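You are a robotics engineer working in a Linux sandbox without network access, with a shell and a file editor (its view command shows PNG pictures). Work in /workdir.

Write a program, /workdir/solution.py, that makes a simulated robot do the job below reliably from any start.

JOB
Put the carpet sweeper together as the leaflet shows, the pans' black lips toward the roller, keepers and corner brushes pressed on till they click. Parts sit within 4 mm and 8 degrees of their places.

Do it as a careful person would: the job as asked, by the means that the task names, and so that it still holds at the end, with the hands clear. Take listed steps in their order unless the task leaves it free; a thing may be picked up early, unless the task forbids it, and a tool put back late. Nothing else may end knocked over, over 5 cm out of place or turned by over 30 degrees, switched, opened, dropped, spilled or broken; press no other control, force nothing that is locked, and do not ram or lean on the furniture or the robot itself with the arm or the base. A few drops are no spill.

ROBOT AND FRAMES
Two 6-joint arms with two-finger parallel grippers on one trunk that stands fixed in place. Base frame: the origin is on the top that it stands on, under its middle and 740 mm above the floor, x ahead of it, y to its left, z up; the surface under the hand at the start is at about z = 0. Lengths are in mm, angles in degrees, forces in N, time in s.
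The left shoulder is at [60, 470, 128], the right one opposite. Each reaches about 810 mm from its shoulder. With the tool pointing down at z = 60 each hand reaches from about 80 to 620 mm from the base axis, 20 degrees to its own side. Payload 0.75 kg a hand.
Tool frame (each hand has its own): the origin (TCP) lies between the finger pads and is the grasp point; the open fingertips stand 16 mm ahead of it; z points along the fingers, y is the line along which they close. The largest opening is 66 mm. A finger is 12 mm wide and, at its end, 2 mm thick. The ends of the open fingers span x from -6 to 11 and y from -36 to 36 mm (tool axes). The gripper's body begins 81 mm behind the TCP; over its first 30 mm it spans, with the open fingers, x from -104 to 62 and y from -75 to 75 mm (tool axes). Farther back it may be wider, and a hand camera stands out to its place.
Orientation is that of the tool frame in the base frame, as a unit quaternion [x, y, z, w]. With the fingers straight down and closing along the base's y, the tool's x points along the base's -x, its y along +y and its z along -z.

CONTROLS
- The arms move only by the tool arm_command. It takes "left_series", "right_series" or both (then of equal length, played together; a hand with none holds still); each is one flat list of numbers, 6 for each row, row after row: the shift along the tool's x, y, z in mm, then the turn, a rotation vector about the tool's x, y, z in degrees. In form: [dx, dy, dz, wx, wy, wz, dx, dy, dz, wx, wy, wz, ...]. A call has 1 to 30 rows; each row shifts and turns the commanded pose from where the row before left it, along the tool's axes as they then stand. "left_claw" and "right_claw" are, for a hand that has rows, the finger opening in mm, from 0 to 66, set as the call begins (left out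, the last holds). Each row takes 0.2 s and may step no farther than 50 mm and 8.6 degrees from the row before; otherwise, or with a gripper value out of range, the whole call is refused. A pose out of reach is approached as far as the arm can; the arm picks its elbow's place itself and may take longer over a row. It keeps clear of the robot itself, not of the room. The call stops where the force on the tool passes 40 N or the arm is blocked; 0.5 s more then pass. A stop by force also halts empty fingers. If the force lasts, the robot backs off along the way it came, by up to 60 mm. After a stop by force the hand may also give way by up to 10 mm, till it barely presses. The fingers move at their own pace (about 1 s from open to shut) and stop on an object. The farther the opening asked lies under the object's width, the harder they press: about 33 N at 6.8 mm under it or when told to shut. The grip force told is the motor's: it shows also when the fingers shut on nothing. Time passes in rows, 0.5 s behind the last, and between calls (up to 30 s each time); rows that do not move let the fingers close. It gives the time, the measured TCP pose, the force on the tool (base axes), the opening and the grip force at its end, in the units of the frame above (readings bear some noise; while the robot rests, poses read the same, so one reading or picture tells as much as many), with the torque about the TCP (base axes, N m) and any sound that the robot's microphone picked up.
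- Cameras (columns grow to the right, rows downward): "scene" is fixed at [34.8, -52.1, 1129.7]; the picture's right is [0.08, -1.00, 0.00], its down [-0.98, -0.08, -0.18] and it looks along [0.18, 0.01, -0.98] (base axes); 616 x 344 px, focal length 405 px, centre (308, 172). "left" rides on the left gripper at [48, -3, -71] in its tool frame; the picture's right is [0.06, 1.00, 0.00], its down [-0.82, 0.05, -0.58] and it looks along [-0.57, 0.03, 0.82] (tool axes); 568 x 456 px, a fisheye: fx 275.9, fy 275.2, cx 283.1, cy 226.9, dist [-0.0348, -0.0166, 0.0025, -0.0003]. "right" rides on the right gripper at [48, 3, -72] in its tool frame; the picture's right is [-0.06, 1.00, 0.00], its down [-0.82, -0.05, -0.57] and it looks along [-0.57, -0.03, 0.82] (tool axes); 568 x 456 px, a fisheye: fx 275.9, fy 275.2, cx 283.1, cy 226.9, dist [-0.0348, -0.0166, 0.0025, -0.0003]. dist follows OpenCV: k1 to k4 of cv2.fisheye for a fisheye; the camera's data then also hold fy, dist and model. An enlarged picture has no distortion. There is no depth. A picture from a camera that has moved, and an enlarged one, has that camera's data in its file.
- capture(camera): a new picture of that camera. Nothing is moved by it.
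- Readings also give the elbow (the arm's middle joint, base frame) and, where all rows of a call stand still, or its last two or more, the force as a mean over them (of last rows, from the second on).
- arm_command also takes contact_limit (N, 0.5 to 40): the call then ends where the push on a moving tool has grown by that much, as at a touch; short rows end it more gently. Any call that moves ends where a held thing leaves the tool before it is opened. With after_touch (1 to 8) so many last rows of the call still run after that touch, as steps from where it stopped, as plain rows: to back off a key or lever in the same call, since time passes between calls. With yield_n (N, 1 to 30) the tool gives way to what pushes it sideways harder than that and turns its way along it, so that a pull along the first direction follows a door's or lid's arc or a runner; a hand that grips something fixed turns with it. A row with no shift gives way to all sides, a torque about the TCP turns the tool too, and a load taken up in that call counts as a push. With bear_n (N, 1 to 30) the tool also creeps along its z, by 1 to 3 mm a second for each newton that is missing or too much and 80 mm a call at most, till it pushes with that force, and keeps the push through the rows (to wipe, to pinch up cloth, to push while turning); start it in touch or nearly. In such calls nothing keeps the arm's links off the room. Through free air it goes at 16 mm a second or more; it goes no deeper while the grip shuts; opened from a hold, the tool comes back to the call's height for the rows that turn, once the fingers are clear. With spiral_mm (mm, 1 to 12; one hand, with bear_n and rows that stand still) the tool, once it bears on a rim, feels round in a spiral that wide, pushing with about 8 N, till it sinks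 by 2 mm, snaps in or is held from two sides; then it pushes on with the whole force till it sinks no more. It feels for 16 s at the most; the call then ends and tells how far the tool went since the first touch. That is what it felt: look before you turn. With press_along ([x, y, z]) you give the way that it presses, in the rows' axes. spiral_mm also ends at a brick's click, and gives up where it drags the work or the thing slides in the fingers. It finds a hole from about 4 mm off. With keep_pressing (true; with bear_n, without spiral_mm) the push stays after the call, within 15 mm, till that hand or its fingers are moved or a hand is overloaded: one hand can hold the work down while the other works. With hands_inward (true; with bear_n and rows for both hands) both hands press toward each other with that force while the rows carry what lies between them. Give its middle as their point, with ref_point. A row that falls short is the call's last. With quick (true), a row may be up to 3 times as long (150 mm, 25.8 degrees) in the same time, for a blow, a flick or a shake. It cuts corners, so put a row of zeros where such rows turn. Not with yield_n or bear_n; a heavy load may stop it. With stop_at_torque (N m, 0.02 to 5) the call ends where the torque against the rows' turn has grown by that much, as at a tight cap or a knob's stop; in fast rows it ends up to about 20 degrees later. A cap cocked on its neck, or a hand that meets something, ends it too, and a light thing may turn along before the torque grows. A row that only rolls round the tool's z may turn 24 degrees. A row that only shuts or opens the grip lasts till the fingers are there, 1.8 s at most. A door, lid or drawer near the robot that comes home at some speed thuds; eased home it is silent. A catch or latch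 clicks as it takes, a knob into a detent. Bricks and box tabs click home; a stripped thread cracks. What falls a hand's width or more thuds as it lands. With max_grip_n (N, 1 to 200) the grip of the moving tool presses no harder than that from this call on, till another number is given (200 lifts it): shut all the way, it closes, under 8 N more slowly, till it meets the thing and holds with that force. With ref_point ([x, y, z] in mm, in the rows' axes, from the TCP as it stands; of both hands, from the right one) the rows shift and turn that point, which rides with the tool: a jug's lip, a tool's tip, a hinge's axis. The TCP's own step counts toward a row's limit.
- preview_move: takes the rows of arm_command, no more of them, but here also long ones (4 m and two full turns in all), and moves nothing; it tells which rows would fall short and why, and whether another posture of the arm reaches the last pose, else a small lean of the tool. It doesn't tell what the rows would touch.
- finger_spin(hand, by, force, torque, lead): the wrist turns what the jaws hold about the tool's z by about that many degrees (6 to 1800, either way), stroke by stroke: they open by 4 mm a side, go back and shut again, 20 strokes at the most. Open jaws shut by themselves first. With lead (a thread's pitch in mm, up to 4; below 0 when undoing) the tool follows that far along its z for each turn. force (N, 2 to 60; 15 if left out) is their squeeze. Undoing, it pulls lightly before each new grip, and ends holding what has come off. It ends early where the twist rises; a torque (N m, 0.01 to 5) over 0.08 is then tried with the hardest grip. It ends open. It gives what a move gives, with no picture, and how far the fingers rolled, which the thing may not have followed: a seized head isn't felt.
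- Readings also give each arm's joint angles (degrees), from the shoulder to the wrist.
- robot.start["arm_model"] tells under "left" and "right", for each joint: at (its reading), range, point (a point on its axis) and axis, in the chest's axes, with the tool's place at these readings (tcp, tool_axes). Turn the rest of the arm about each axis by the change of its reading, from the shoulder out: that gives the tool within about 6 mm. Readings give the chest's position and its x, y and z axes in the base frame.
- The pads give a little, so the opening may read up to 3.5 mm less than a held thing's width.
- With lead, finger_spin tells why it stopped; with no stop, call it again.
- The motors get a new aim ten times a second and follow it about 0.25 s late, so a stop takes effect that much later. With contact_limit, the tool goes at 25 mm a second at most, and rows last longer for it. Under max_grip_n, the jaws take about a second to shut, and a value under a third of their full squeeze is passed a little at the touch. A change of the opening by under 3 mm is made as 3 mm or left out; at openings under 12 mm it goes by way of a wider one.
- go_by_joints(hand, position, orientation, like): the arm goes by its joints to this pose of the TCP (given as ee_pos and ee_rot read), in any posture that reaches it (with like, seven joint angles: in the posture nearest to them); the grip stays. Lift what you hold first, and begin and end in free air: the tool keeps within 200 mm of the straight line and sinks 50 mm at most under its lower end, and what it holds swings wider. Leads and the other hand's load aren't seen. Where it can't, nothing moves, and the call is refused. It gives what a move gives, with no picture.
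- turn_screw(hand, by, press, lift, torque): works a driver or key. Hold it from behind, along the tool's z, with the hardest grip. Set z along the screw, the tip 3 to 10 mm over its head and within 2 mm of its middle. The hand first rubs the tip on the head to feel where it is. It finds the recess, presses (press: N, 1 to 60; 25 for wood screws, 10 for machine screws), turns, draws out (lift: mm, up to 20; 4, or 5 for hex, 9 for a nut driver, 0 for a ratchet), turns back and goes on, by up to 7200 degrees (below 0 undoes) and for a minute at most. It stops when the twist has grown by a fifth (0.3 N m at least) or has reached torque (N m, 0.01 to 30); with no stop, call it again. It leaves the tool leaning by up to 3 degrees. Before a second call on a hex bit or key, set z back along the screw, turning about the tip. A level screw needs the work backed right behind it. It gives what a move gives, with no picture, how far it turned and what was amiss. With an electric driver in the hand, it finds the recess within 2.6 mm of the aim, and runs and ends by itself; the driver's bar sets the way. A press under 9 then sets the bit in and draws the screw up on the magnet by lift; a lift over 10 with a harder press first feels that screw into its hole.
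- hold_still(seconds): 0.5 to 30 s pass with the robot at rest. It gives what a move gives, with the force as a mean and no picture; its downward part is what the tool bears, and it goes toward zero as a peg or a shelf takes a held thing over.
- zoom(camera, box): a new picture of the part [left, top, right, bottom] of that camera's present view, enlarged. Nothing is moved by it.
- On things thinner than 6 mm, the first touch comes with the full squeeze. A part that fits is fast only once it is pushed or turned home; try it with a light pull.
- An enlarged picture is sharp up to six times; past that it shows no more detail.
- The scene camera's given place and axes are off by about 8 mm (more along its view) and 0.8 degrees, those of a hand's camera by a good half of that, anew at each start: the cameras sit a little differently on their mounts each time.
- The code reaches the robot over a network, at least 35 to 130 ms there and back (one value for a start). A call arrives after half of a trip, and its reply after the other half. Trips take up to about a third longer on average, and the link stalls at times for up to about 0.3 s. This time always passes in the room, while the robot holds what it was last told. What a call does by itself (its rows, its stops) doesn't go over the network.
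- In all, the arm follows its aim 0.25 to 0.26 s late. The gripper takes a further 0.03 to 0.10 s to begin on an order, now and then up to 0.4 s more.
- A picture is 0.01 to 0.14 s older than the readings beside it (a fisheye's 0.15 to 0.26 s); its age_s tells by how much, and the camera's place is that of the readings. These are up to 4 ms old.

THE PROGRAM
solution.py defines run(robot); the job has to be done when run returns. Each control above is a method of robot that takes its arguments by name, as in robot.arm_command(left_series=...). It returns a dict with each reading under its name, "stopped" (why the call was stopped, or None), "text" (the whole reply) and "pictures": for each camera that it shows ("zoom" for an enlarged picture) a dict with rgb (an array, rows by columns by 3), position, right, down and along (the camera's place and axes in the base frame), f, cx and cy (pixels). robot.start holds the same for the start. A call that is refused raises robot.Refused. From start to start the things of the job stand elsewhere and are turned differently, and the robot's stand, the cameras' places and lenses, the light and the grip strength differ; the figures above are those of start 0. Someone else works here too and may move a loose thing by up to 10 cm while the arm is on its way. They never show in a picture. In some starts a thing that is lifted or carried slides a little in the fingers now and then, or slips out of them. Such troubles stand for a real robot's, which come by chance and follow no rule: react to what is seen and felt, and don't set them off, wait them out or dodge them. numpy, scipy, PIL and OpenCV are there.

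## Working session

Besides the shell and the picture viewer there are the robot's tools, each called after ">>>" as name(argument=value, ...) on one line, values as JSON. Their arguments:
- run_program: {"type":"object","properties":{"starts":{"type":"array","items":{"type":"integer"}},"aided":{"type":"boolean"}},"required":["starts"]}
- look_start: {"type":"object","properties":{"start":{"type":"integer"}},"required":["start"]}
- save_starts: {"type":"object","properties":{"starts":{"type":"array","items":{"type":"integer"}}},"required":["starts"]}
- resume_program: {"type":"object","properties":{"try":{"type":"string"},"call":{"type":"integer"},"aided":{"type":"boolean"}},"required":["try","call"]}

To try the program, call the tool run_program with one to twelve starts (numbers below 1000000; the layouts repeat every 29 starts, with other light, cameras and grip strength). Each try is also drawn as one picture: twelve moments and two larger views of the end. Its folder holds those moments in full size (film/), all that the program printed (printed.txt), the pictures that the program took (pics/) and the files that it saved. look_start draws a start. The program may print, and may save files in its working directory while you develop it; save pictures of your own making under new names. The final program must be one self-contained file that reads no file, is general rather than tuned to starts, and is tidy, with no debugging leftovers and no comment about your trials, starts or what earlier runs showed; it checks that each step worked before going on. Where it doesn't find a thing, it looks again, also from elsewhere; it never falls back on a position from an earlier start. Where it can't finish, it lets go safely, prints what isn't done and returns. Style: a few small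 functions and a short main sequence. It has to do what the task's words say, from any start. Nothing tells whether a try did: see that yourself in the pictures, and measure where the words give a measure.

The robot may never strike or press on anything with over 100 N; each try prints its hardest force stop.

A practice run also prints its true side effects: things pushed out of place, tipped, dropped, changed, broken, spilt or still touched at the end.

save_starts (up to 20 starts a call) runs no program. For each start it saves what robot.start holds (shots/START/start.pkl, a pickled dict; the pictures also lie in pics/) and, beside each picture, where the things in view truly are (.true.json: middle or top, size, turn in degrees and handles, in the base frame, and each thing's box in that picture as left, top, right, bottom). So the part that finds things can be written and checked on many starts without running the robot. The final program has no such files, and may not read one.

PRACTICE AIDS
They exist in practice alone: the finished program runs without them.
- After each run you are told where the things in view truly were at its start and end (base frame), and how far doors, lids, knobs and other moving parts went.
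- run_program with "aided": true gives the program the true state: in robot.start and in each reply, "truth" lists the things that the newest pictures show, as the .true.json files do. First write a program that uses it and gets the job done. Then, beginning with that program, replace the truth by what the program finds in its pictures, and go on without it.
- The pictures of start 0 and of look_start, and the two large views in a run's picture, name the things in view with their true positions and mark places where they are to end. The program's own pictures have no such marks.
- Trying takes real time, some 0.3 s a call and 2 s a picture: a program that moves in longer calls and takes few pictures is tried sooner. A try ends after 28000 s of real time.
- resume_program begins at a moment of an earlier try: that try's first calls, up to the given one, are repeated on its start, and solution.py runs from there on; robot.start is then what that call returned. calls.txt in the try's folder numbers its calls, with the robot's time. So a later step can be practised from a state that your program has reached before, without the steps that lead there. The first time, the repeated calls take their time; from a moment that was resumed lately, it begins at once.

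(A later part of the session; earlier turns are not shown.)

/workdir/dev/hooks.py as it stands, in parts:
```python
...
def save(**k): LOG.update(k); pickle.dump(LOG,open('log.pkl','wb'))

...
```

>>> run_program(starts=[429,430,431,432,433,434,435,436])

```text
start 429: the program ran to its end; ended at 1177 s after 679 calls; force stops 0; side effects: none; picture: runs/052_start429/film.png
truly, at the start (base frame, mm): carpet sweeper housing middle [352.0, 45.0, 24.0], turned -98.0 degrees; brush roller middle [467.0, 350.0, 29.0], turned -90.0 degrees; sweeper comb middle [403.0, 350.0, 31.0], turned -90.0 degrees; dust pan middle [475.0, -260.0, 30.0], turned -90.0 degrees; sweeper wheel middle [309.0, -164.0, 31.0], turned -90.0 degrees; sweeper wheel middle [309.0, -228.0, 31.0], turned -90.0 degrees; sweeper comb middle [358.0, 350.0, 31.0], turned -90.0 degrees; dust pan middle [388.0, -260.0, 30.0], turned -90.0 degrees; sweeper wheel middle [309.0, -292.0, 31.0], turned -90.0 degrees; sweeper wheel middle [309.0, -356.0, 31.0], turned -90.0 degrees; axle keeper middle [303.0, 350.0, 18.0], turned 0.0 degrees; corner brush middle [125.0, -197.0, 12.0], turned -82.0 degrees; corner brush middle [76.0, -73.0, 12.0], turned 10.0 degrees; axle keeper middle [123.0, 214.0, 12.0], turned 28.0 degrees; corner brush middle [240.0, -337.0, 16.0], turned -179.0 degrees; corner brush middle [204.0, -441.0, 12.0], turned -109.0 degrees
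truly, at the end (base frame, mm): carpet sweeper housing middle [352.0, 45.0, 24.0], turned -98.0 degrees; brush roller middle [352.0, 45.0, 38.0], turned -98.0 degrees; sweeper comb middle [382.0, 40.0, 35.0], turned 82.0 degrees; dust pan middle [280.0, 54.0, 31.0], turned 82.0 degrees; sweeper wheel middle [419.0, 148.0, 36.0], turned -98.0 degrees; sweeper wheel middle [389.0, -71.0, 36.0], turned 82.0 degrees; sweeper comb middle [323.0, 48.0, 35.0], turned -98.0 degrees; dust pan middle [425.0, 36.0, 31.0], turned -98.0 degrees; sweeper wheel middle [286.0, -57.0, 36.0], turned 82.0 degrees; sweeper wheel middle [316.0, 162.0, 36.0], turned 83.0 degrees; axle keeper middle [365.0, 134.0, 48.0], turned 82.0 degrees; corner brush middle [245.0, -52.0, 50.0], turned 180.0 degrees; corner brush middle [459.0, 142.0, 50.0], turned 90.0 degrees; axle keeper middle [340.0, -44.0, 48.0], turned -98.0 degrees; corner brush middle [428.0, -78.0, 50.0], turned 22.0 degrees; corner brush middle [276.0, 168.0, 50.0], turned 61.0 degrees
wheel: stopped in row 6 (right hand): the held thing left the tool; the commanded pose is now the measured one; trying again
The sweeper is put together.

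start 430: the program ran to its end; ended at 1088 s after 644 calls; force stops 0; side effects: none; picture: runs/052_start430/film.png
truly, at the start (base frame, mm): carpet sweeper housing middle [320.0, -113.0, 24.0], turned -89.0 degrees; brush roller middle [468.0, 200.0, 29.0], turned -90.0 degrees; sweeper comb middle [403.0, 200.0, 31.0], turned -90.0 degrees; dust pan middle [450.0, -397.0, 30.0], turned -89.0 degrees; sweeper wheel middle [282.0, -304.0, 31.0], turned -89.0 degrees; sweeper wheel middle [283.0, -368.0, 31.0], turned -89.0 degrees; sweeper comb middle [358.0, 200.0, 31.0], turned -90.0 degrees; dust pan middle [540.0, -464.0, 26.0], turned 93.0 degrees; sweeper wheel middle [284.0, -432.0, 31.0], turned -89.0 degrees; sweeper wheel middle [285.0, -496.0, 31.0], turned -89.0 degrees; axle keeper middle [303.0, 200.0, 18.0], turned 0.0 degrees; corner brush middle [481.0, -122.0, 12.0], turned 18.0 degrees; corner brush middle [304.0, -636.0, 12.0], turned -169.0 degrees; axle keeper middle [193.0, 189.0, 14.0], turned 29.0 degrees; corner brush middle [450.0, -514.0, 16.0], turned -10.0 degrees; corner brush middle [157.0, -582.0, 12.0], turned -124.0 degrees
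truly, at the end (base frame, mm): carpet sweeper housing middle [320.0, -113.0, 24.0], turned -89.0 degrees; brush roller middle [321.0, -111.0, 38.0], turned -89.0 degrees; sweeper comb middle [291.0, -114.0, 35.0], turned -89.0 degrees; dust pan middle [249.0, -113.0, 31.0], turned 91.0 degrees; sweeper wheel middle [375.0, -222.0, 36.0], turned 91.0 degrees; sweeper wheel middle [370.0, -1.0, 36.0], turned 91.0 degrees; sweeper comb middle [350.0, -111.0, 35.0], turned 91.0 degrees; dust pan middle [394.0, -112.0, 31.0], turned -89.0 degrees; sweeper wheel middle [270.0, -224.0, 36.0], turned 91.0 degrees; sweeper wheel middle [266.0, -1.0, 36.0], turned 91.0 degrees; axle keeper middle [322.0, -203.0, 48.0], turned 91.0 degrees; corner brush middle [411.0, 0.0, 50.0], turned 86.0 degrees; corner brush middle [226.0, -3.0, 50.0], turned 87.0 degrees; axle keeper middle [319.0, -23.0, 48.0], turned -89.0 degrees; corner brush middle [415.0, -222.0, 50.0], turned -70.0 degrees; corner brush middle [230.0, -225.0, 50.0], turned 148.0 degrees
corner brush: the corner brush has been moved; trying again
The sweeper is put together.

start 431: the program ran to its end; ended at 1007 s after 595 calls; force stops 0; side effects: none; picture: runs/052_start431/film.png
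truly, at the start (base frame, mm): carpet sweeper housing middle [291.0, 47.0, 24.0], turned -92.0 degrees; brush roller middle [417.0, 350.0, 29.0], turned -90.0 degrees; sweeper comb middle [353.0, 350.0, 31.0], turned -90.0 degrees; dust pan middle [425.0, -260.0, 30.0], turned -90.0 degrees; sweeper wheel middle [259.0, -164.0, 31.0], turned -90.0 degrees; sweeper wheel middle [259.0, -228.0, 31.0], turned -90.0 degrees; sweeper comb middle [308.0, 350.0, 31.0], turned -90.0 degrees; dust pan middle [338.0, -260.0, 30.0], turned -90.0 degrees; sweeper wheel middle [259.0, -292.0, 31.0], turned -90.0 degrees; sweeper wheel middle [259.0, -356.0, 31.0], turned -90.0 degrees; axle keeper middle [119.0, 126.0, 12.0], turned 173.0 degrees; corner brush middle [140.0, -41.0, 12.0], turned 153.0 degrees; corner brush middle [440.0, 44.0, 12.0], turned 15.0 degrees; axle keeper middle [249.0, 450.0, 15.0], turned 161.0 degrees; corner brush middle [27.0, -226.0, 12.0], turned -136.0 degrees; corner brush middle [321.0, -424.0, 12.0], turned -156.0 degrees
truly, at the end (base frame, mm): carpet sweeper housing middle [291.0, 46.0, 24.0], turned -92.0 degrees; brush roller middle [291.0, 48.0, 38.0], turned 88.0 degrees; sweeper comb middle [261.0, 48.0, 35.0], turned -92.0 degrees; dust pan middle [364.0, 44.0, 31.0], turned -92.0 degrees; sweeper wheel middle [347.0, 155.0, 36.0], turned 88.0 degrees; sweeper wheel middle [338.0, -67.0, 36.0], turned -92.0 degrees; sweeper comb middle [321.0, 44.0, 35.0], turned -92.0 degrees; dust pan middle [218.0, 50.0, 31.0], turned 88.0 degrees; sweeper wheel middle [234.0, -64.0, 36.0], turned 88.0 degrees; sweeper wheel middle [243.0, 159.0, 36.0], turned 88.0 degrees; axle keeper middle [295.0, 136.0, 48.0], turned 88.0 degrees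; corner brush middle [379.0, -68.0, 50.0], turned -164.0 degrees; corner brush middle [388.0, 154.0, 50.0], turned -106.0 degrees; axle keeper middle [287.0, -44.0, 48.0], turned -93.0 degrees; corner brush middle [194.0, -61.0, 50.0], turned -125.0 degrees; corner brush middle [203.0, 161.0, 50.0], turned -66.0 degrees
The sweeper is put together.

start 432: the program ran to its end; ended at 974 s after 590 calls; force stops 0; side effects: none; picture: runs/052_start432/film.png
truly, at the start (base frame, mm): carpet sweeper housing middle [292.0, 26.0, 24.0], turned -91.0 degrees; brush roller middle [412.0, 366.0, 29.0], turned -89.0 degrees; sweeper comb middle [347.0, 365.0, 31.0], turned -89.0 degrees; dust pan middle [425.0, -260.0, 30.0], turned -90.0 degrees; sweeper wheel middle [259.0, -164.0, 31.0], turned -90.0 degrees; sweeper wheel middle [259.0, -228.0, 31.0], turned -90.0 degrees; sweeper comb middle [302.0, 365.0, 31.0], turned -89.0 degrees; dust pan middle [338.0, -260.0, 30.0], turned -90.0 degrees; sweeper wheel middle [259.0, -292.0, 31.0], turned -90.0 degrees; sweeper wheel middle [259.0, -356.0, 31.0], turned -90.0 degrees; axle keeper middle [272.0, 368.0, 16.0], turned 175.0 degrees; corner brush middle [74.0, -105.0, 12.0], turned -34.0 degrees; corner brush middle [367.0, -470.0, 12.0], turned 148.0 degrees; axle keeper middle [109.0, 66.0, 12.0], turned -169.0 degrees; corner brush middle [446.0, -87.0, 12.0], turned 117.0 degrees; corner brush middle [262.0, -479.0, 12.0], turned -23.0 degrees
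truly, at the end (base frame, mm): carpet sweeper housing middle [292.0, 25.0, 24.0], turned -91.0 degrees; brush roller middle [292.0, 27.0, 38.0], turned -91.0 degrees; sweeper comb middle [262.0, 25.0, 35.0], turned -91.0 degrees; dust pan middle [365.0, 24.0, 31.0], turned -91.0 degrees; sweeper wheel middle [345.0, 136.0, 36.0], turned 90.0 degrees; sweeper wheel middle [343.0, -86.0, 36.0], turned 89.0 degrees; sweeper comb middle [322.0, 25.0, 35.0], turned -90.0 degrees; dust pan middle [219.0, 25.0, 31.0], turned 90.0 degrees; sweeper wheel middle [239.0, -85.0, 36.0], turned 90.0 degrees; sweeper wheel middle [241.0, 136.0, 36.0], turned -91.0 degrees; axle keeper middle [293.0, 115.0, 48.0], turned 90.0 degrees; corner brush middle [385.0, 136.0, 50.0], turned 25.0 degrees; corner brush middle [383.0, -86.0, 50.0], turned -48.0 degrees; axle keeper middle [291.0, -65.0, 48.0], turned 89.0 degrees; corner brush middle [200.0, 137.0, 50.0], turned -125.0 degrees; corner brush middle [198.0, -85.0, 50.0], turned -37.0 degrees
The sweeper is put together.

start 433: the program ran to its end; ended at 964 s after 589 calls; force stops 0; side effects: none; picture: runs/052_start433/film.png
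truly, at the start (base frame, mm): carpet sweeper housing middle [325.0, -115.0, 24.0], turned -94.0 degrees; brush roller middle [468.0, 200.0, 29.0], turned -90.0 degrees; sweeper comb middle [403.0, 200.0, 31.0], turned -90.0 degrees; dust pan middle [475.0, -410.0, 30.0], turned -90.0 degrees; sweeper wheel middle [309.0, -314.0, 31.0], turned -90.0 degrees; sweeper wheel middle [309.0, -378.0, 31.0], turned -90.0 degrees; sweeper comb middle [358.0, 200.0, 31.0], turned -90.0 degrees; dust pan middle [388.0, -410.0, 30.0], turned -90.0 degrees; sweeper wheel middle [309.0, -442.0, 31.0], turned -90.0 degrees; sweeper wheel middle [309.0, -506.0, 31.0], turned -90.0 degrees; axle keeper middle [107.0, 248.0, 12.0], turned -7.0 degrees; corner brush middle [95.0, -166.0, 12.0], turned 145.0 degrees; corner brush middle [236.0, -612.0, 12.0], turned 167.0 degrees; axle keeper middle [173.0, 112.0, 14.0], turned -81.0 degrees; corner brush middle [305.0, -600.0, 12.0], turned 44.0 degrees; corner brush middle [479.0, -563.0, 12.0], turned 61.0 degrees
truly, at the end (base frame, mm): carpet sweeper housing middle [325.0, -114.0, 24.0], turned -94.0 degrees; brush roller middle [326.0, -112.0, 38.0], turned -94.0 degrees; sweeper comb middle [296.0, -113.0, 35.0], turned -94.0 degrees; dust pan middle [253.0, -110.0, 31.0], turned 86.0 degrees; sweeper wheel middle [265.0, -222.0, 36.0], turned 86.0 degrees; sweeper wheel middle [385.0, -9.0, 36.0], turned 86.0 degrees; sweeper comb middle [355.0, -116.0, 35.0], turned -94.0 degrees; dust pan middle [397.0, -121.0, 31.0], turned -94.0 degrees; sweeper wheel middle [368.0, -230.0, 36.0], turned -94.0 degrees; sweeper wheel middle [282.0, 0.0, 36.0], turned 86.0 degrees; axle keeper middle [332.0, -25.0, 48.0], turned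 -94.0 degrees; corner brush middle [409.0, -232.0, 50.0], turned -10.0 degrees; corner brush middle [241.0, 3.0, 50.0], turned 53.0 degrees; axle keeper middle [319.0, -204.0, 48.0], turned -94.0 degrees; corner brush middle [225.0, -218.0, 50.0], turned -52.0 degrees; corner brush middle [426.0, -11.0, 50.0], turned 174.0 degrees
The sweeper is put together.

start 434: the program ran to its end; ended at 1111 s after 628 calls; force stops 0; side effects: none; picture: runs/052_start434/film.png
truly, at the start (base frame, mm): carpet sweeper housing middle [335.0, 48.0, 24.0], turned -94.0 degrees; brush roller middle [467.0, 350.0, 29.0], turned -90.0 degrees; sweeper comb middle [403.0, 350.0, 31.0], turned -90.0 degrees; dust pan middle [475.0, -260.0, 30.0], turned -90.0 degrees; sweeper wheel middle [309.0, -164.0, 31.0], turned -90.0 degrees; sweeper wheel middle [309.0, -228.0, 31.0], turned -90.0 degrees; sweeper comb middle [358.0, 350.0, 31.0], turned -90.0 degrees; dust pan middle [388.0, -260.0, 30.0], turned -90.0 degrees; sweeper wheel middle [309.0, -292.0, 31.0], turned -90.0 degrees; sweeper wheel middle [309.0, -356.0, 31.0], turned -90.0 degrees; axle keeper middle [170.0, 351.0, 6.0], turned 175.0 degrees; corner brush middle [241.0, -193.0, 16.0], turned -33.0 degrees; corner brush middle [102.0, -135.0, 12.0], turned -127.0 degrees; axle keeper middle [251.0, 350.0, 18.0], turned 0.0 degrees; corner brush middle [344.0, -455.0, 12.0], turned -148.0 degrees; corner brush middle [603.0, -236.0, 12.0], turned 123.0 degrees
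truly, at the end (base frame, mm): carpet sweeper housing middle [335.0, 48.0, 24.0], turned -94.0 degrees; brush roller middle [334.0, 46.0, 38.0], turned 86.0 degrees; sweeper comb middle [365.0, 45.0, 35.0], turned 86.0 degrees; dust pan middle [408.0, 43.0, 31.0], turned -94.0 degrees; sweeper wheel middle [290.0, 163.0, 36.0], turned 86.0 degrees; sweeper wheel middle [379.0, -67.0, 36.0], turned 86.0 degrees; sweeper comb middle [305.0, 49.0, 35.0], turned 86.0 degrees; dust pan middle [263.0, 51.0, 31.0], turned 86.0 degrees; sweeper wheel middle [276.0, -59.0, 36.0], turned 86.0 degrees; sweeper wheel middle [394.0, 155.0, 36.0], turned -93.0 degrees; axle keeper middle [329.0, -42.0, 48.0], turned -94.0 degrees; corner brush middle [235.0, -57.0, 50.0], turned -21.0 degrees; corner brush middle [435.0, 152.0, 50.0], turned -144.0 degrees; axle keeper middle [341.0, 138.0, 48.0], turned 86.0 degrees; corner brush middle [419.0, -69.0, 50.0], turned -17.0 degrees; corner brush middle [250.0, 165.0, 50.0], turned 117.0 degrees
The sweeper is put together.

start 435: the program ran to its end; ended at 1215 s after 663 calls; force stops 0; side effects: none; picture: runs/052_start435/film.png
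truly, at the start (base frame, mm): carpet sweeper housing middle [347.0, -9.0, 24.0], turned -91.0 degrees; brush roller middle [467.0, 300.0, 29.0], turned -90.0 degrees; sweeper comb middle [403.0, 300.0, 31.0], turned -90.0 degrees; dust pan middle [475.0, -310.0, 30.0], turned -90.0 degrees; sweeper wheel middle [309.0, -214.0, 31.0], turned -90.0 degrees; sweeper wheel middle [309.0, -278.0, 31.0], turned -90.0 degrees; sweeper comb middle [358.0, 300.0, 31.0], turned -90.0 degrees; dust pan middle [388.0, -310.0, 30.0], turned -90.0 degrees; sweeper wheel middle [309.0, -342.0, 31.0], turned -90.0 degrees; sweeper wheel middle [309.0, -406.0, 31.0], turned -90.0 degrees; axle keeper middle [107.0, 170.0, 12.0], turned 7.0 degrees; corner brush middle [119.0, -230.0, 12.0], turned -152.0 degrees; corner brush middle [218.0, -426.0, 16.0], turned -1.0 degrees; axle keeper middle [232.0, 344.0, 15.0], turned 82.0 degrees; corner brush middle [461.0, -194.0, 16.0], turned 106.0 degrees; corner brush middle [86.0, -348.0, 12.0], turned 110.0 degrees
truly, at the end (base frame, mm): carpet sweeper housing middle [347.0, -9.0, 24.0], turned -91.0 degrees; brush roller middle [347.0, -7.0, 38.0], turned -91.0 degrees; sweeper comb middle [377.0, -10.0, 35.0], turned 88.0 degrees; dust pan middle [275.0, -8.0, 31.0], turned 88.0 degrees; sweeper wheel middle [293.0, -119.0, 36.0], turned -91.0 degrees; sweeper wheel middle [396.0, -120.0, 36.0], turned -91.0 degrees; sweeper comb middle [317.0, -9.0, 35.0], turned 89.0 degrees; dust pan middle [418.0, -12.0, 31.0], turned -91.0 degrees; sweeper wheel middle [298.0, 104.0, 36.0], turned 89.0 degrees; sweeper wheel middle [402.0, 100.0, 36.0], turned 89.0 degrees; axle keeper middle [349.0, 81.0, 48.0], turned -92.0 degrees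; corner brush middle [437.0, -122.0, 50.0], turned -32.0 degrees; corner brush middle [252.0, -118.0, 50.0], turned -56.0 degrees; axle keeper middle [345.0, -99.0, 48.0], turned -92.0 degrees; corner brush middle [442.0, 100.0, 50.0], turned -25.0 degrees; corner brush middle [257.0, 104.0, 50.0], turned -84.0 degrees
keeper: the keeper is not between the fingers; trying again
The sweeper is put together.

start 436: the program ran to its end; ended at 1055 s after 596 calls; force stops 0; side effects: none; picture: runs/052_start436/film.png
truly, at the start (base frame, mm): carpet sweeper housing middle [341.0, 15.0, 24.0], turned -89.0 degrees; brush roller middle [460.0, 320.0, 29.0], turned -93.0 degrees; sweeper comb middle [396.0, 324.0, 31.0], turned -93.0 degrees; dust pan middle [475.0, -310.0, 30.0], turned -90.0 degrees; sweeper wheel middle [309.0, -214.0, 31.0], turned -90.0 degrees; sweeper wheel middle [309.0, -278.0, 31.0], turned -90.0 degrees; sweeper comb middle [351.0, 326.0, 31.0], turned -93.0 degrees; dust pan middle [388.0, -310.0, 30.0], turned -90.0 degrees; sweeper wheel middle [309.0, -342.0, 31.0], turned -90.0 degrees; sweeper wheel middle [309.0, -406.0, 31.0], turned -90.0 degrees; axle keeper middle [549.0, 315.0, 14.0], turned -152.0 degrees; corner brush middle [192.0, -102.0, 12.0], turned 31.0 degrees; corner brush middle [171.0, -287.0, 12.0], turned 175.0 degrees; axle keeper middle [109.0, -34.0, 12.0], turned 8.0 degrees; corner brush middle [118.0, -192.0, 12.0], turned -124.0 degrees; corner brush middle [225.0, -214.0, 16.0], turned -71.0 degrees
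truly, at the end (base frame, mm): carpet sweeper housing middle [341.0, 15.0, 24.0], turned -89.0 degrees; brush roller middle [341.0, 17.0, 38.0], turned 91.0 degrees; sweeper comb middle [311.0, 13.0, 35.0], turned 91.0 degrees; dust pan middle [413.0, 15.0, 31.0], turned -89.0 degrees; sweeper wheel middle [287.0, 124.0, 36.0], turned -89.0 degrees; sweeper wheel middle [391.0, 126.0, 36.0], turned 91.0 degrees; sweeper comb middle [371.0, 15.0, 35.0], turned 91.0 degrees; dust pan middle [270.0, 16.0, 31.0], turned 91.0 degrees; sweeper wheel middle [394.0, -95.0, 36.0], turned 91.0 degrees; sweeper wheel middle [290.0, -96.0, 36.0], turned 91.0 degrees; axle keeper middle [340.0, 105.0, 48.0], turned 90.0 degrees; corner brush middle [432.0, 127.0, 50.0], turned -43.0 degrees; corner brush middle [434.0, -95.0, 50.0], turned -3.0 degrees; axle keeper middle [342.0, -75.0, 48.0], turned 91.0 degrees; corner brush middle [247.0, 125.0, 50.0], turned -3.0 degrees; corner brush middle [249.0, -97.0, 50.0], turned -85.0 degrees
The sweeper is put together.
```

```bash
cd /workdir; ls runs/052_start429 runs/052_start429/film; ls start0 start0/pics; for d in runs/051_start42* runs/052_start43* runs/052_start429; do echo "== $d"; cat $d/printed.txt | head -8; done
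```

```text
runs/052_start429:
calls.txt
film
film.png
pics
printed.txt
solution.py

runs/052_start429/film:
00_0s.png
01_35s.png
02_72s.png
03_119s.png
04_195s.png
05_277s.png
06_382s.png
07_529s.png
08_730s.png
09_863s.png
10_1007s.png
11_1177s.png
start0:
pics

start0/pics:
000_left.json
000_left.png
000_right.json
000_right.png
000_scene.json
000_scene.png
== runs/051_start421
The sweeper is put together.
== runs/051_start422
The sweeper is put together.
== runs/051_start423
keeper: there is no way to take hold of the keeper where it lies; trying again
The sweeper is put together.
== runs/051_start424
The sweeper is put together.
== runs/051_start425
The sweeper is put together.
== runs/051_start426
pan: stopped in row 5 (right hand): the held thing left the tool; the commanded pose is now the measured one; trying again
corner brush: the corner brush is not between the fingers; trying again
The sweeper is put together.
== runs/051_start427
The sweeper is put together.
== runs/051_start428
The sweeper is put together.
== runs/052_start430
corner brush: the corner brush has been moved; trying again
The sweeper is put together.
== runs/052_start431
The sweeper is put together.
== runs/052_start432
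The sweeper is put together.
== runs/052_start433
The sweeper is put together.
== runs/052_start434
The sweeper is put together.
== runs/052_start435
keeper: the keeper is not between the fingers; trying again
The sweeper is put together.
== runs/052_start436
The sweeper is put together.
== runs/052_start429
wheel: stopped in row 6 (right hand): the held thing left the tool; the commanded pose is now the measured one; trying again
The sweeper is put together.
```

View /workdir/runs/052_start429/film.png

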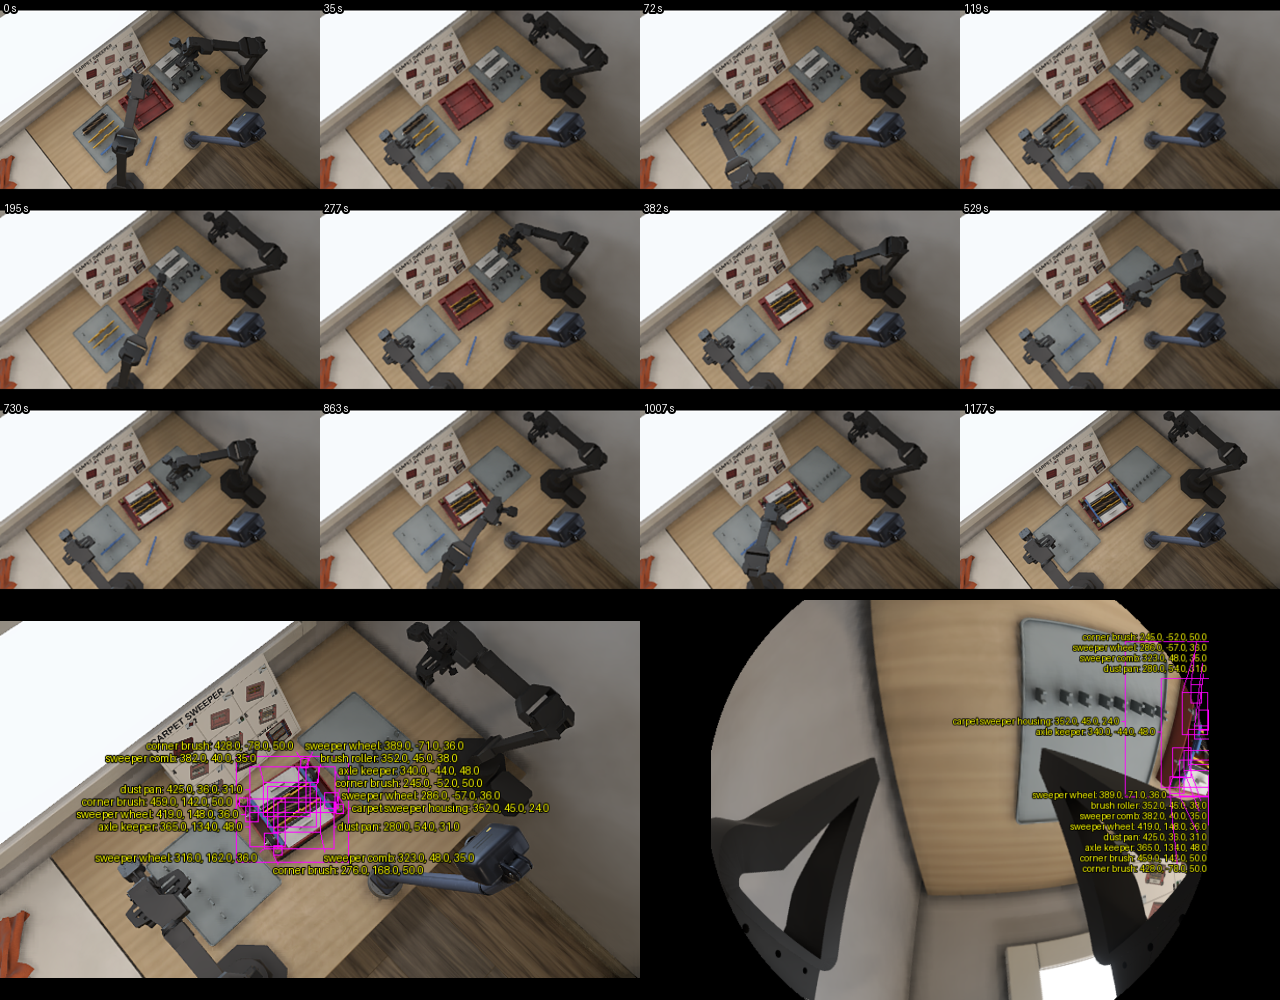

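```bash
cd /workdir; cat > /tmp/meas.py <<'E'
import numpy as np
# housing (x,y,yaw); then parts (kind,x,y,z,yaw) as reported at the end
T={
429:((352,45,-98),"r352,45,38,-98 c382,40,35,82 p280,54,31,82 w419,148,36,-98 w389,-71,36,82 c323,48,35,-98 p425,36,31,-98 w286,-57,36,82 w316,162,36,83 k365,134,48,82 b245,-52,50,0 b459,142,50,0 k340,-44,48,-98 b428,-78,50,0 b276,168,50,0"),
430:((320,-113,-89),"r321,-111,38,-89 c291,-114,35,-89 p249,-113,31,91 w375,-222,36,91 w370,-1,36,91 c350,-111,35,91 p394,-112,31,-89 w270,-224,36,91 w266,-1,36,91 k322,-203,48,91 b411,0,50,0 b226,-3,50,0 k319,-23,48,-89 b415,-222,50,0 b230,-225,50,0"),
431:((291,46,-92),"r291,48,38,88 c261,48,35,-92 p364,44,31,-92 w347,155,36,88 w338,-67,36,-92 c321,44,35,-92 p218,50,31,88 w234,-64,36,88 w243,159,36,88 k295,136,48,88 b379,-68,50,0 b388,154,50,0 k287,-44,48,-93 b194,-61,50,0 b203,161,50,0"),
432:((292,25,-91),"r292,27,38,-91 c262,25,35,-91 p365,24,31,-91 w345,136,36,90 w343,-86,36,89 c322,25,35,-90 p219,25,31,90 w239,-85,36,90 w241,136,36,-91 k293,115,48,90 b385,136,50,0 b383,-86,50,0 k291,-65,48,89 b200,137,50,0 b198,-85,50,0"),
433:((325,-114,-94),"r326,-112,38,-94 c296,-113,35,-94 p253,-110,31,86 w265,-222,36,86 w385,-9,36,86 c355,-116,35,-94 p397,-121,31,-94 w368,-230,36,-94 w282,0,36,86 k332,-25,48,-94 b409,-232,50,0 b241,3,50,0 k319,-204,48,-94 b225,-218,50,0 b426,-11,50,0"),
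434:((335,48,-94),"r334,46,38,86 c365,45,35,86 p408,43,31,-94 w290,163,36,86 w379,-67,36,86 c305,49,35,86 p263,51,31,86 w276,-59,36,86 w394,155,36,-93 k329,-42,48,-94 b235,-57,50,0 b435,152,50,0 k341,138,48,86 b419,-69,50,0 b250,165,50,0"),
435:((347,-9,-91),"r347,-7,38,-91 c377,-10,35,88 p275,-8,31,88 w293,-119,36,-91 w396,-120,36,-91 c317,-9,35,89 p418,-12,31,-91 w298,104,36,89 w402,100,36,89 k349,81,48,-92 b437,-122,50,0 b252,-118,50,0 k345,-99,48,-92 b442,100,50,0 b257,104,50,0"),
436:((341,15,-89),"r341,17,38,91 c311,13,35,91 p413,15,31,-89 w287,124,36,-89 w391,126,36,91 c371,15,35,91 p270,16,31,91 w394,-95,36,91 w290,-96,36,91 k340,105,48,90 b432,127,50,0 b434,-95,50,0 k342,-75,48,91 b247,125,50,0 b249,-97,50,0")}
N={'r':(0,0),'c':(0,30),'p':(0,72.5),'w':(111,52),'k':(90,0),'b':(111,92.5)}
for s,((x,y,a),t) in T.items():
    c,n=np.cos(np.radians(a)),np.sin(np.radians(a)); e=0;ang=0;lips=[]
    for w in t.split():
        px,py,pz,pa=map(float,w[1:].split(',')); u=(px-x)*c+(py-y)*n; v=-(px-x)*n+(py-y)*c
        e=max(e,np.hypot(abs(u)-N[w[0]][0],abs(v)-N[w[0]][1]))
        if w[0]!='b': ang=max(ang,abs((pa-a+90)%180-90))
        if w[0]=='p': lips.append((int(np.sign(v)),int((pa-a+90)%360-90)))
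    print(s,'max offset %.1f mm, max turn %.0f deg'%(e,ang),'pans (side, yaw)',sorted(lips))
E
python /tmp/meas.py
grep -n "left the tool" runs/052_start429/calls.txt | head; head -5 runs/052_start435/calls.txt | cut -c1-200; ls runs/052_start435/pics | wc -l; ls runs/052_start435/pics | grep png | tail -60 | tr '\n' ' '; sed -n 1,40p solution.py; tail -90 solution.py
```

```text
429 max offset 1.6 mm, max turn 1 deg pans (side, yaw) [(-1, 180), (1, 0)]
430 max offset 2.2 mm, max turn 0 deg pans (side, yaw) [(-1, 180), (1, 0)]
431 max offset 2.0 mm, max turn 1 deg pans (side, yaw) [(-1, 180), (1, 0)]
432 max offset 2.2 mm, max turn 1 deg pans (side, yaw) [(-1, 181), (1, 0)]
433 max offset 2.2 mm, max turn 0 deg pans (side, yaw) [(-1, 180), (1, 0)]
434 max offset 2.2 mm, max turn 1 deg pans (side, yaw) [(-1, 180), (1, 0)]
435 max offset 2.3 mm, max turn 1 deg pans (side, yaw) [(-1, 179), (1, 0)]
436 max offset 2.7 mm, max turn 1 deg pans (side, yaw) [(-1, 180), (1, 0)]
1 0.8 s go_by_joints
2 1.6 s go_by_joints
3 3.2 s arm_command
4 5.0 s arm_command
5 5.0 s capture
354
478_left.png 480_left.png 482_left.png 487_left.png 489_left.png 496_left.png 500_left.png 505_right.png 507_right.png 509_right.png 521_right.png 523_right.png 526_right.png 530_right.png 532_right.png 534_right.png 536_right.png 541_right.png 547_right.png 550_left.png 552_left.png 554_left.png 562_left.png 564_left.png 569_left.png 573_left.png 575_left.png 577_left.png 579_left.png 581_left.png 583_left.png 591_left.png 593_left.png 601_left.png 605_left.png 613_left.png 615_left.png 617_left.png 625_left.png 632_left.png 636_right.png 638_right.png 640_right.png 646_left.png 651_left.png 654_left.png 657_left.png 661_left.png 663_left.png 666_left.png 670_left.png 675_right.png 677_right.png 679_right.png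 685_right.png 687_right.png 697_right.png 701_right.png 712_left.png 714_left.png """Puts the carpet sweeper together: roller, combs, pans, corner brushes, wheels and keepers, in that order.

Every thing is known as a few coloured convex solids, whose outlines are fitted to the hands' pictures. The housing,
seen from several sides, first tells how far the arms' readings are off. Each part is then found, taken by sight,
handed over by way of the table if need be, lowered into its seat and looked at there; corner brushes and keepers
are pressed till they click. A step that does not come off is tried anew. The main sequence is `run`, at the end.
"""
import collections
import contextlib
import copy
import dataclasses
import functools
import itertools
import operator

import cv2
import numpy as np
from scipy import ndimage
from scipy.optimize import least_squares
from scipy.spatial import ConvexHull
from scipy.spatial.transform import Rotation

RNG = np.random.default_rng(0)
UP = np.array([0.0, 0.0, 1.0])
score_of = operator.itemgetter(0)


# ---------------------------------------------------------------- poses (4 x 4; mm, degrees)

def frame(p=(0, 0, 0), R=None):
    T = np.eye(4)
    T[:3, 3] = p
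    if R is not None:
        T[:3, :3] = R
    return T


def turn(x=0.0, y=0.0, z=0.0):
    return frame(R=Rotation.from_rotvec([x, y, z], degrees=True).as_matrix())

    try:
        arm.move(shift(z=45) @ arm.tool(), pace=10)
        if not leg.final:
            return put_down(bench, arm, leg.goal, leg.landing)
        insert(bench, arm, goal)
    except Setback:
        if arm.holds():
            place = resting_place(bench, arm, origin)
            put_down(bench, arm, place, place)
        raise
    if part.kind.stud and "snap" in arm.heard:
        part.seat, part.clicked = seat, True
    let_go(arm)
    if not part.clicked:
        check_seat(bench, arm, part)
    if part.kind.stud and arm.side == nearer_side(part.pose[:3, 3]):  # the farther arm could only press aslant
        press_home(bench, arm, part)


def draw_back(bench):
    """Takes the hands away from whatever they were doing; a load is first lowered onto what is below it."""
    for arm in bench.arms.values():
        with contextlib.suppress(Setback):
            if arm.load:
                arm.load.pose, arm.load.astray = arm.tool() @ arm.held, True
                if arm.holds():
                    arm.lower(arm.tool()[2, 3], FINGERTIPS)
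            if arm.asked < OPEN:
                let_go(arm)


def fill_seat(bench, kind, seat):
    """Fits a part into a seat; after a setback it tries another grip, and looks about if the part is lost."""
    failures, searches = [], 0
    for _ in range(30):
        if (kind, seat) not in bench.unfinished():
            return
        tools = []
        try:
            if part := next((part for part in bench.loose(kind) if part.astray), None):
                bench.parts.remove(part)
                examine(bench, kind, part.pose[:3, 3], [part.pose])
            elif part := bench.in_seat(kind, seat):
                inspect(bench, arm := bench.nearer_arm(part), part)
                if bench.in_seat(kind, seat):
                    arm.heard = ""
                    press_home(bench, arm, part)
            elif bench.loose(kind):
                leg, searches = plan(bench, kind, seat, failures), 0
                tools = [(leg.side, pose @ leg.grip.tool) for pose in (leg.part.pose, leg.goal)]
                bring(bench, leg, seat)
            elif searches < 4:
                searches += 1
                look_around(bench, kind, searches - 1)
            else:
                raise GiveUp(f"a {kind.name} was not found")
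        except Setback as why:
            print(f"{kind.name}: {why}; trying again")
            draw_back(bench)
            failures += tools
    raise GiveUp(f"a {kind.name} would not go into its place")


def assemble(bench, kinds, unsecured):
    """Fills the seats of these kinds in order, then makes sure that no unsecured part has come out meanwhile."""
    for _ in range(3):
        for kind, seat in bench.unfinished():
            if kind in kinds:
                fill_seat(bench, kind, seat)
        with contextlib.suppress(Setback):
            inspect_all(bench, unsecured)
            if not any(kind in kinds for kind, _ in bench.unfinished()):
                return
    raise GiveUp("the parts do not stay in their places")


def run(robot):
    bench = Bench(robot)
    try:
        calibrate(bench)
        assemble(bench, KINDS[:-1], unsecured=[ROLLER, COMB, PAN, WHEEL])
        assemble(bench, KINDS, unsecured=[PAN])
    except (GiveUp, robot.Refused) as why:
        print(f"Stopped: {why}")
    with contextlib.suppress(Setback, robot.Refused):
        draw_back(bench)
        if bench.housing is not None:
            bench.use(None)
    left = [f"{kind.name} {seat + 1}" for kind, seat in bench.unfinished()]
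    print("Not done: " + ", ".join(left) if left else "The sweeper is put together.")
```

```bash
cd /workdir; python - <<'E'
from PIL import Image, ImageDraw
import glob,os
def mont(fs,out,cols=6,w=284):
    rows=(len(fs)+cols-1)//cols; h=int(w*456/568)
    M=Image.new('RGB',(cols*w,rows*h))
    for i,f in enumerate(fs):
        im=Image.open(f).convert('RGB').resize((w,h)); ImageDraw.Draw(im).text((3,3),os.path.basename(f),fill=(255,255,0)); M.paste(im,((i%cols)*w,(i//cols)*h))
    M.save(out)
fs=[f for f in sorted(glob.glob('runs/052_start435/pics/*.png')) if 550<=int(os.path.basename(f)[:3])<=632]
mont(fs,'/tmp/m435.png',cols=6)
print(len(fs))
E
grep -v -E "arm_command$|capture$|go_by_joints$|preview_move$|zoom$|hold_still$" runs/052_start429/calls.txt | head -20
ls runs/052_start429/pics | grep png | sed -n 200,320p | tr '\n' ' '
```

```text
21
```

View /tmp/m435.png

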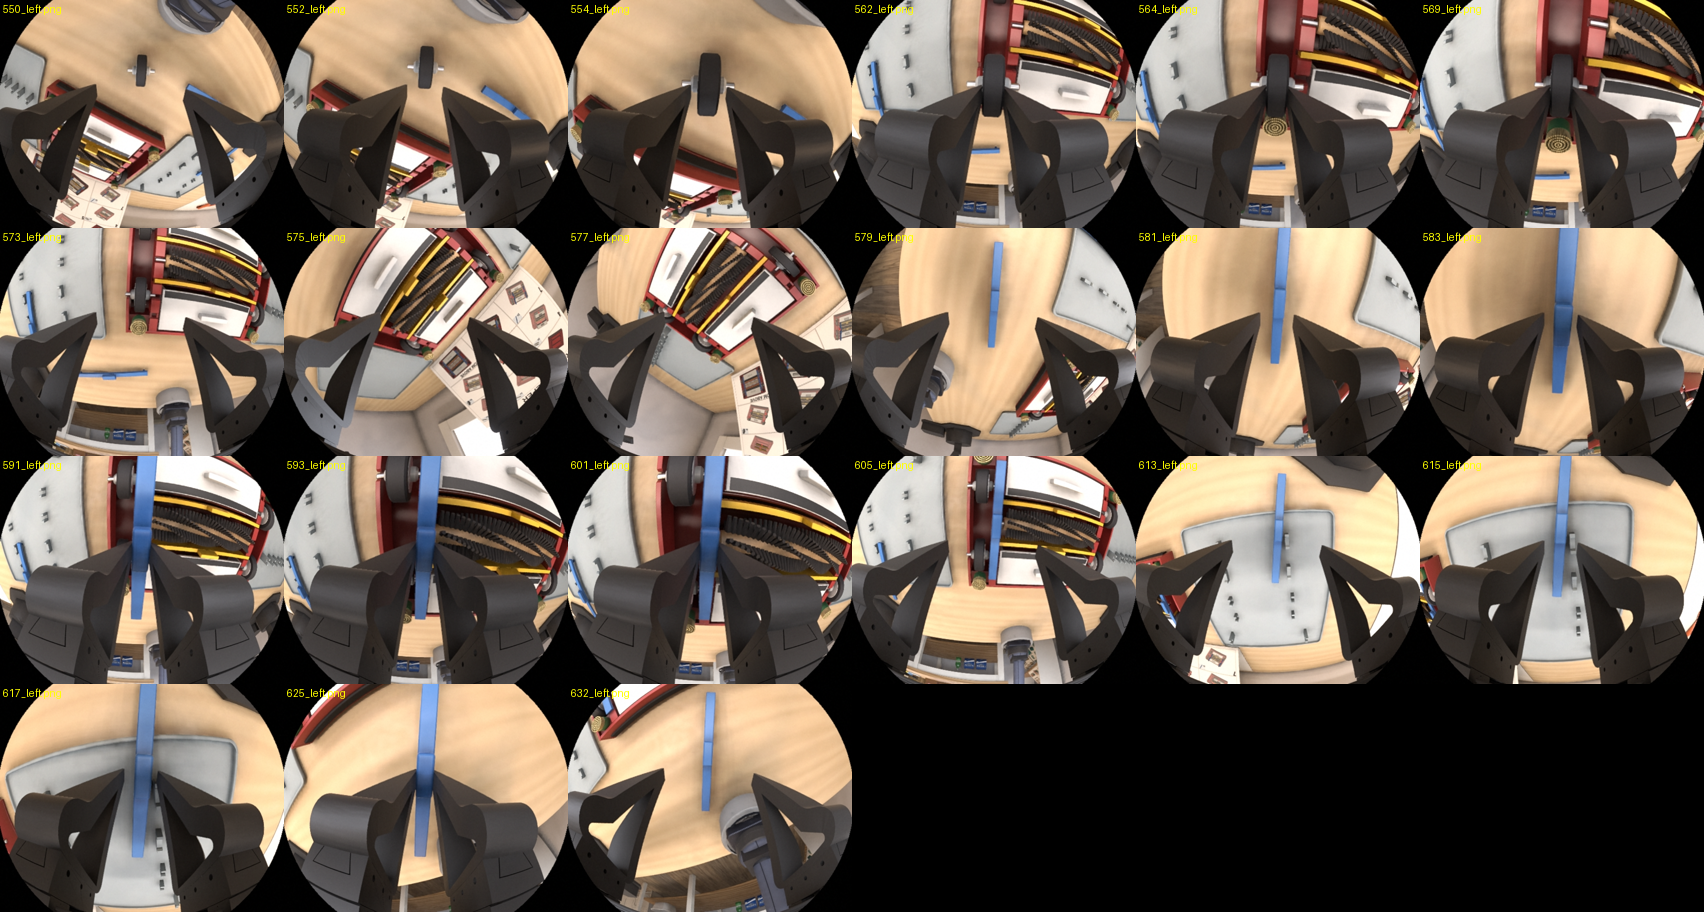

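```bash
cd /workdir; python - <<'E'
from PIL import Image, ImageDraw
import glob,os
def mont(fs,out,cols=6,w=284):
    rows=(len(fs)+cols-1)//cols; h=int(w*456/568)
    M=Image.new('RGB',(cols*w,rows*h))
    for i,f in enumerate(fs):
        im=Image.open(f).convert('RGB').resize((w,h)); ImageDraw.Draw(im).text((3,3),os.path.basename(f),fill=(255,255,0)); M.paste(im,((i%cols)*w,(i//cols)*h))
    M.save(out)
fs=[f for f in sorted(glob.glob('runs/052_start435/pics/*.png')) if 632<=int(os.path.basename(f)[:3])]
mont(fs,'/tmp/m435b.png',cols=6)
print(len(fs))
E
ls runs/052_start429/pics | grep png | sed -n 95,190p | tr '\n' ' '; grep -n "def put_down" -A32 solution.py
```

```text
21
380_right.png 382_right.png 390_right.png 392_right.png 405_right.png 409_right.png 414_left.png 416_left.png 437_right.png 439_right.png 441_right.png 453_right.png 456_right.png 464_right.png 466_right.png 476_right.png 480_right.png 483_right.png 485_right.png 487_right.png 503_right.png 505_right.png 509_right.png 512_right.png 516_right.png 518_right.png 520_right.png 529_right.png 535_right.png 541_left.png 543_left.png 545_left.png 552_left.png 554_left.png 559_left.png 563_left.png 567_right.png 569_right.png 572_right.png 577_right.png 579_right.png 585_right.png 589_right.png 592_right.png 594_right.png 596_right.png 602_right.png 608_right.png 611_left.png 613_left.png 615_left.png 623_left.png 625_left.png 637_left.png 641_left.png 643_left.png 645_left.png 647_left.png 649_left.png 651_left.png 653_left.png 655_left.png 663_left.png 665_left.png 669_left.png 673_left.png 681_left.png 683_left.png 685_left.png 694_left.png 696_left.png 702_left.png 706_left.png 710_right.png 712_right.png 726_left.png 728_left.png 1605:def put_down(bench, arm, goal, landing):
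1606-    """Sets the held part down by touch, to be taken anew where it lands."""
1607-    part = arm.load
1608-    carry(bench, arm, shift(z=35) @ goal)
1609-    check_hold(bench, arm)
1610-    arm.move(shift(z=5) @ goal @ inv(arm.held), pace=8, rest=True)
1611-    arm.lower((arm.tool() @ arm.held - goal)[2, 3] + 3, arm.held[:3, 3])
1612-    part.pose = arm.tool() @ arm.held @ inv(goal) @ landing
1613-    let_go(arm)
1614-    part.astray = not sight(bench, part, [arm.look()], ROUGHLY)
1615-
1616-
1617-def way_in(arm, seat):
1618-    """The tool poses on a part's way into its seat.
1619-
1620-    A comb or pan goes in with its near end first and is laid against that rail, so that the far end clears its own."""
1621-    kind, near = arm.load.kind, np.sign(apply(inv(seat), shoulder(arm.side))[1])
1622-    stages = [(0, 0, 3, 0)]  # each: off the outer wall, towards the near rail, over the rim, and the tilt
1623-    if kind in (COMB, PAN):
1624-        stages = [(2, -2, 8, 4), (2, -2, -1, 4), (2, 3, -3, 4), (2, 3, -10, 2), (0, 0, -14, 0)]
1625-    return [shift(z=kind.depth + z) @ seat @ shift(-x * (kind is PAN), near * y)
1626-            @ about(-25 * UP, turn(x=-near * tilt)) @ inv(arm.held) for x, y, z, tilt in stages]
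1627-
1628-
1629-FEELERS = [(0, 0), (0, 0), (1.2, 0), (-1.2, 0), (0, 1.5), (0, -1.5)]  # the aim's offsets, try by try
1630-
1631-
1632-def insert(bench, arm, seat):
1633-    """Lowers the held part into its seat; where it stays on the rim, lifts it and aims anew."""
1634-    kind = arm.load.kind
1635-
1636-    def above(height, feeler=(0, 0)):
1637-        return bench.housing @ shift(*feeler, height) @ seat
```

View /tmp/m435b.png

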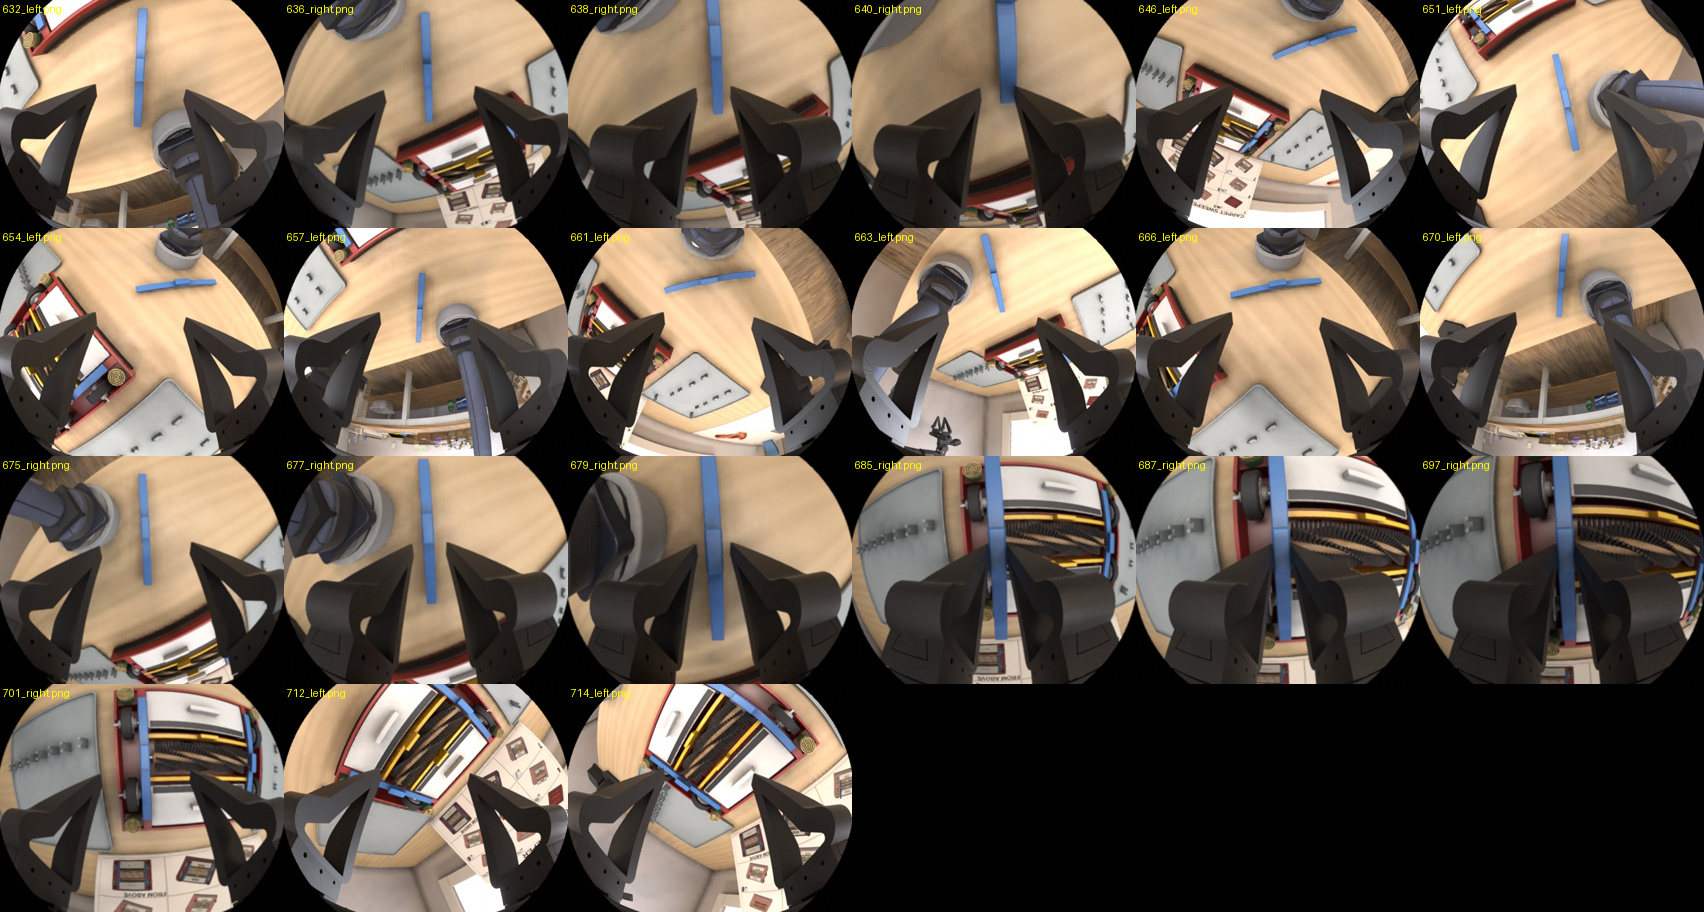

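```bash
cd /workdir; python - <<'E'
from PIL import Image, ImageDraw
import glob,os
def mont(fs,out,cols=6,w=284):
    rows=(len(fs)+cols-1)//cols; h=int(w*456/568)
    M=Image.new('RGB',(cols*w,rows*h))
    for i,f in enumerate(fs):
        im=Image.open(f).convert('RGB').resize((w,h)); ImageDraw.Draw(im).text((3,3),os.path.basename(f),fill=(255,255,0)); M.paste(im,((i%cols)*w,(i//cols)*h))
    M.save(out)
fs=[f for f in sorted(glob.glob('runs/052_start429/pics/*.png')) if 483<=int(os.path.basename(f)[:3])<=608]
mont(fs,'/tmp/m429.png',cols=7,w=240)
print(len(fs))
E
cmp solution.py dev/single_051.py && cmp solution.py runs/052_start429/solution.py && cmp solution.py runs/051_start421/solution.py && echo "same file in both runs"; grep -n -i -E "open\(|pickle|truth|debug|imwrite|\.save\(|start [0-9]" solution.py
```

```text
31
same file in both runs
```

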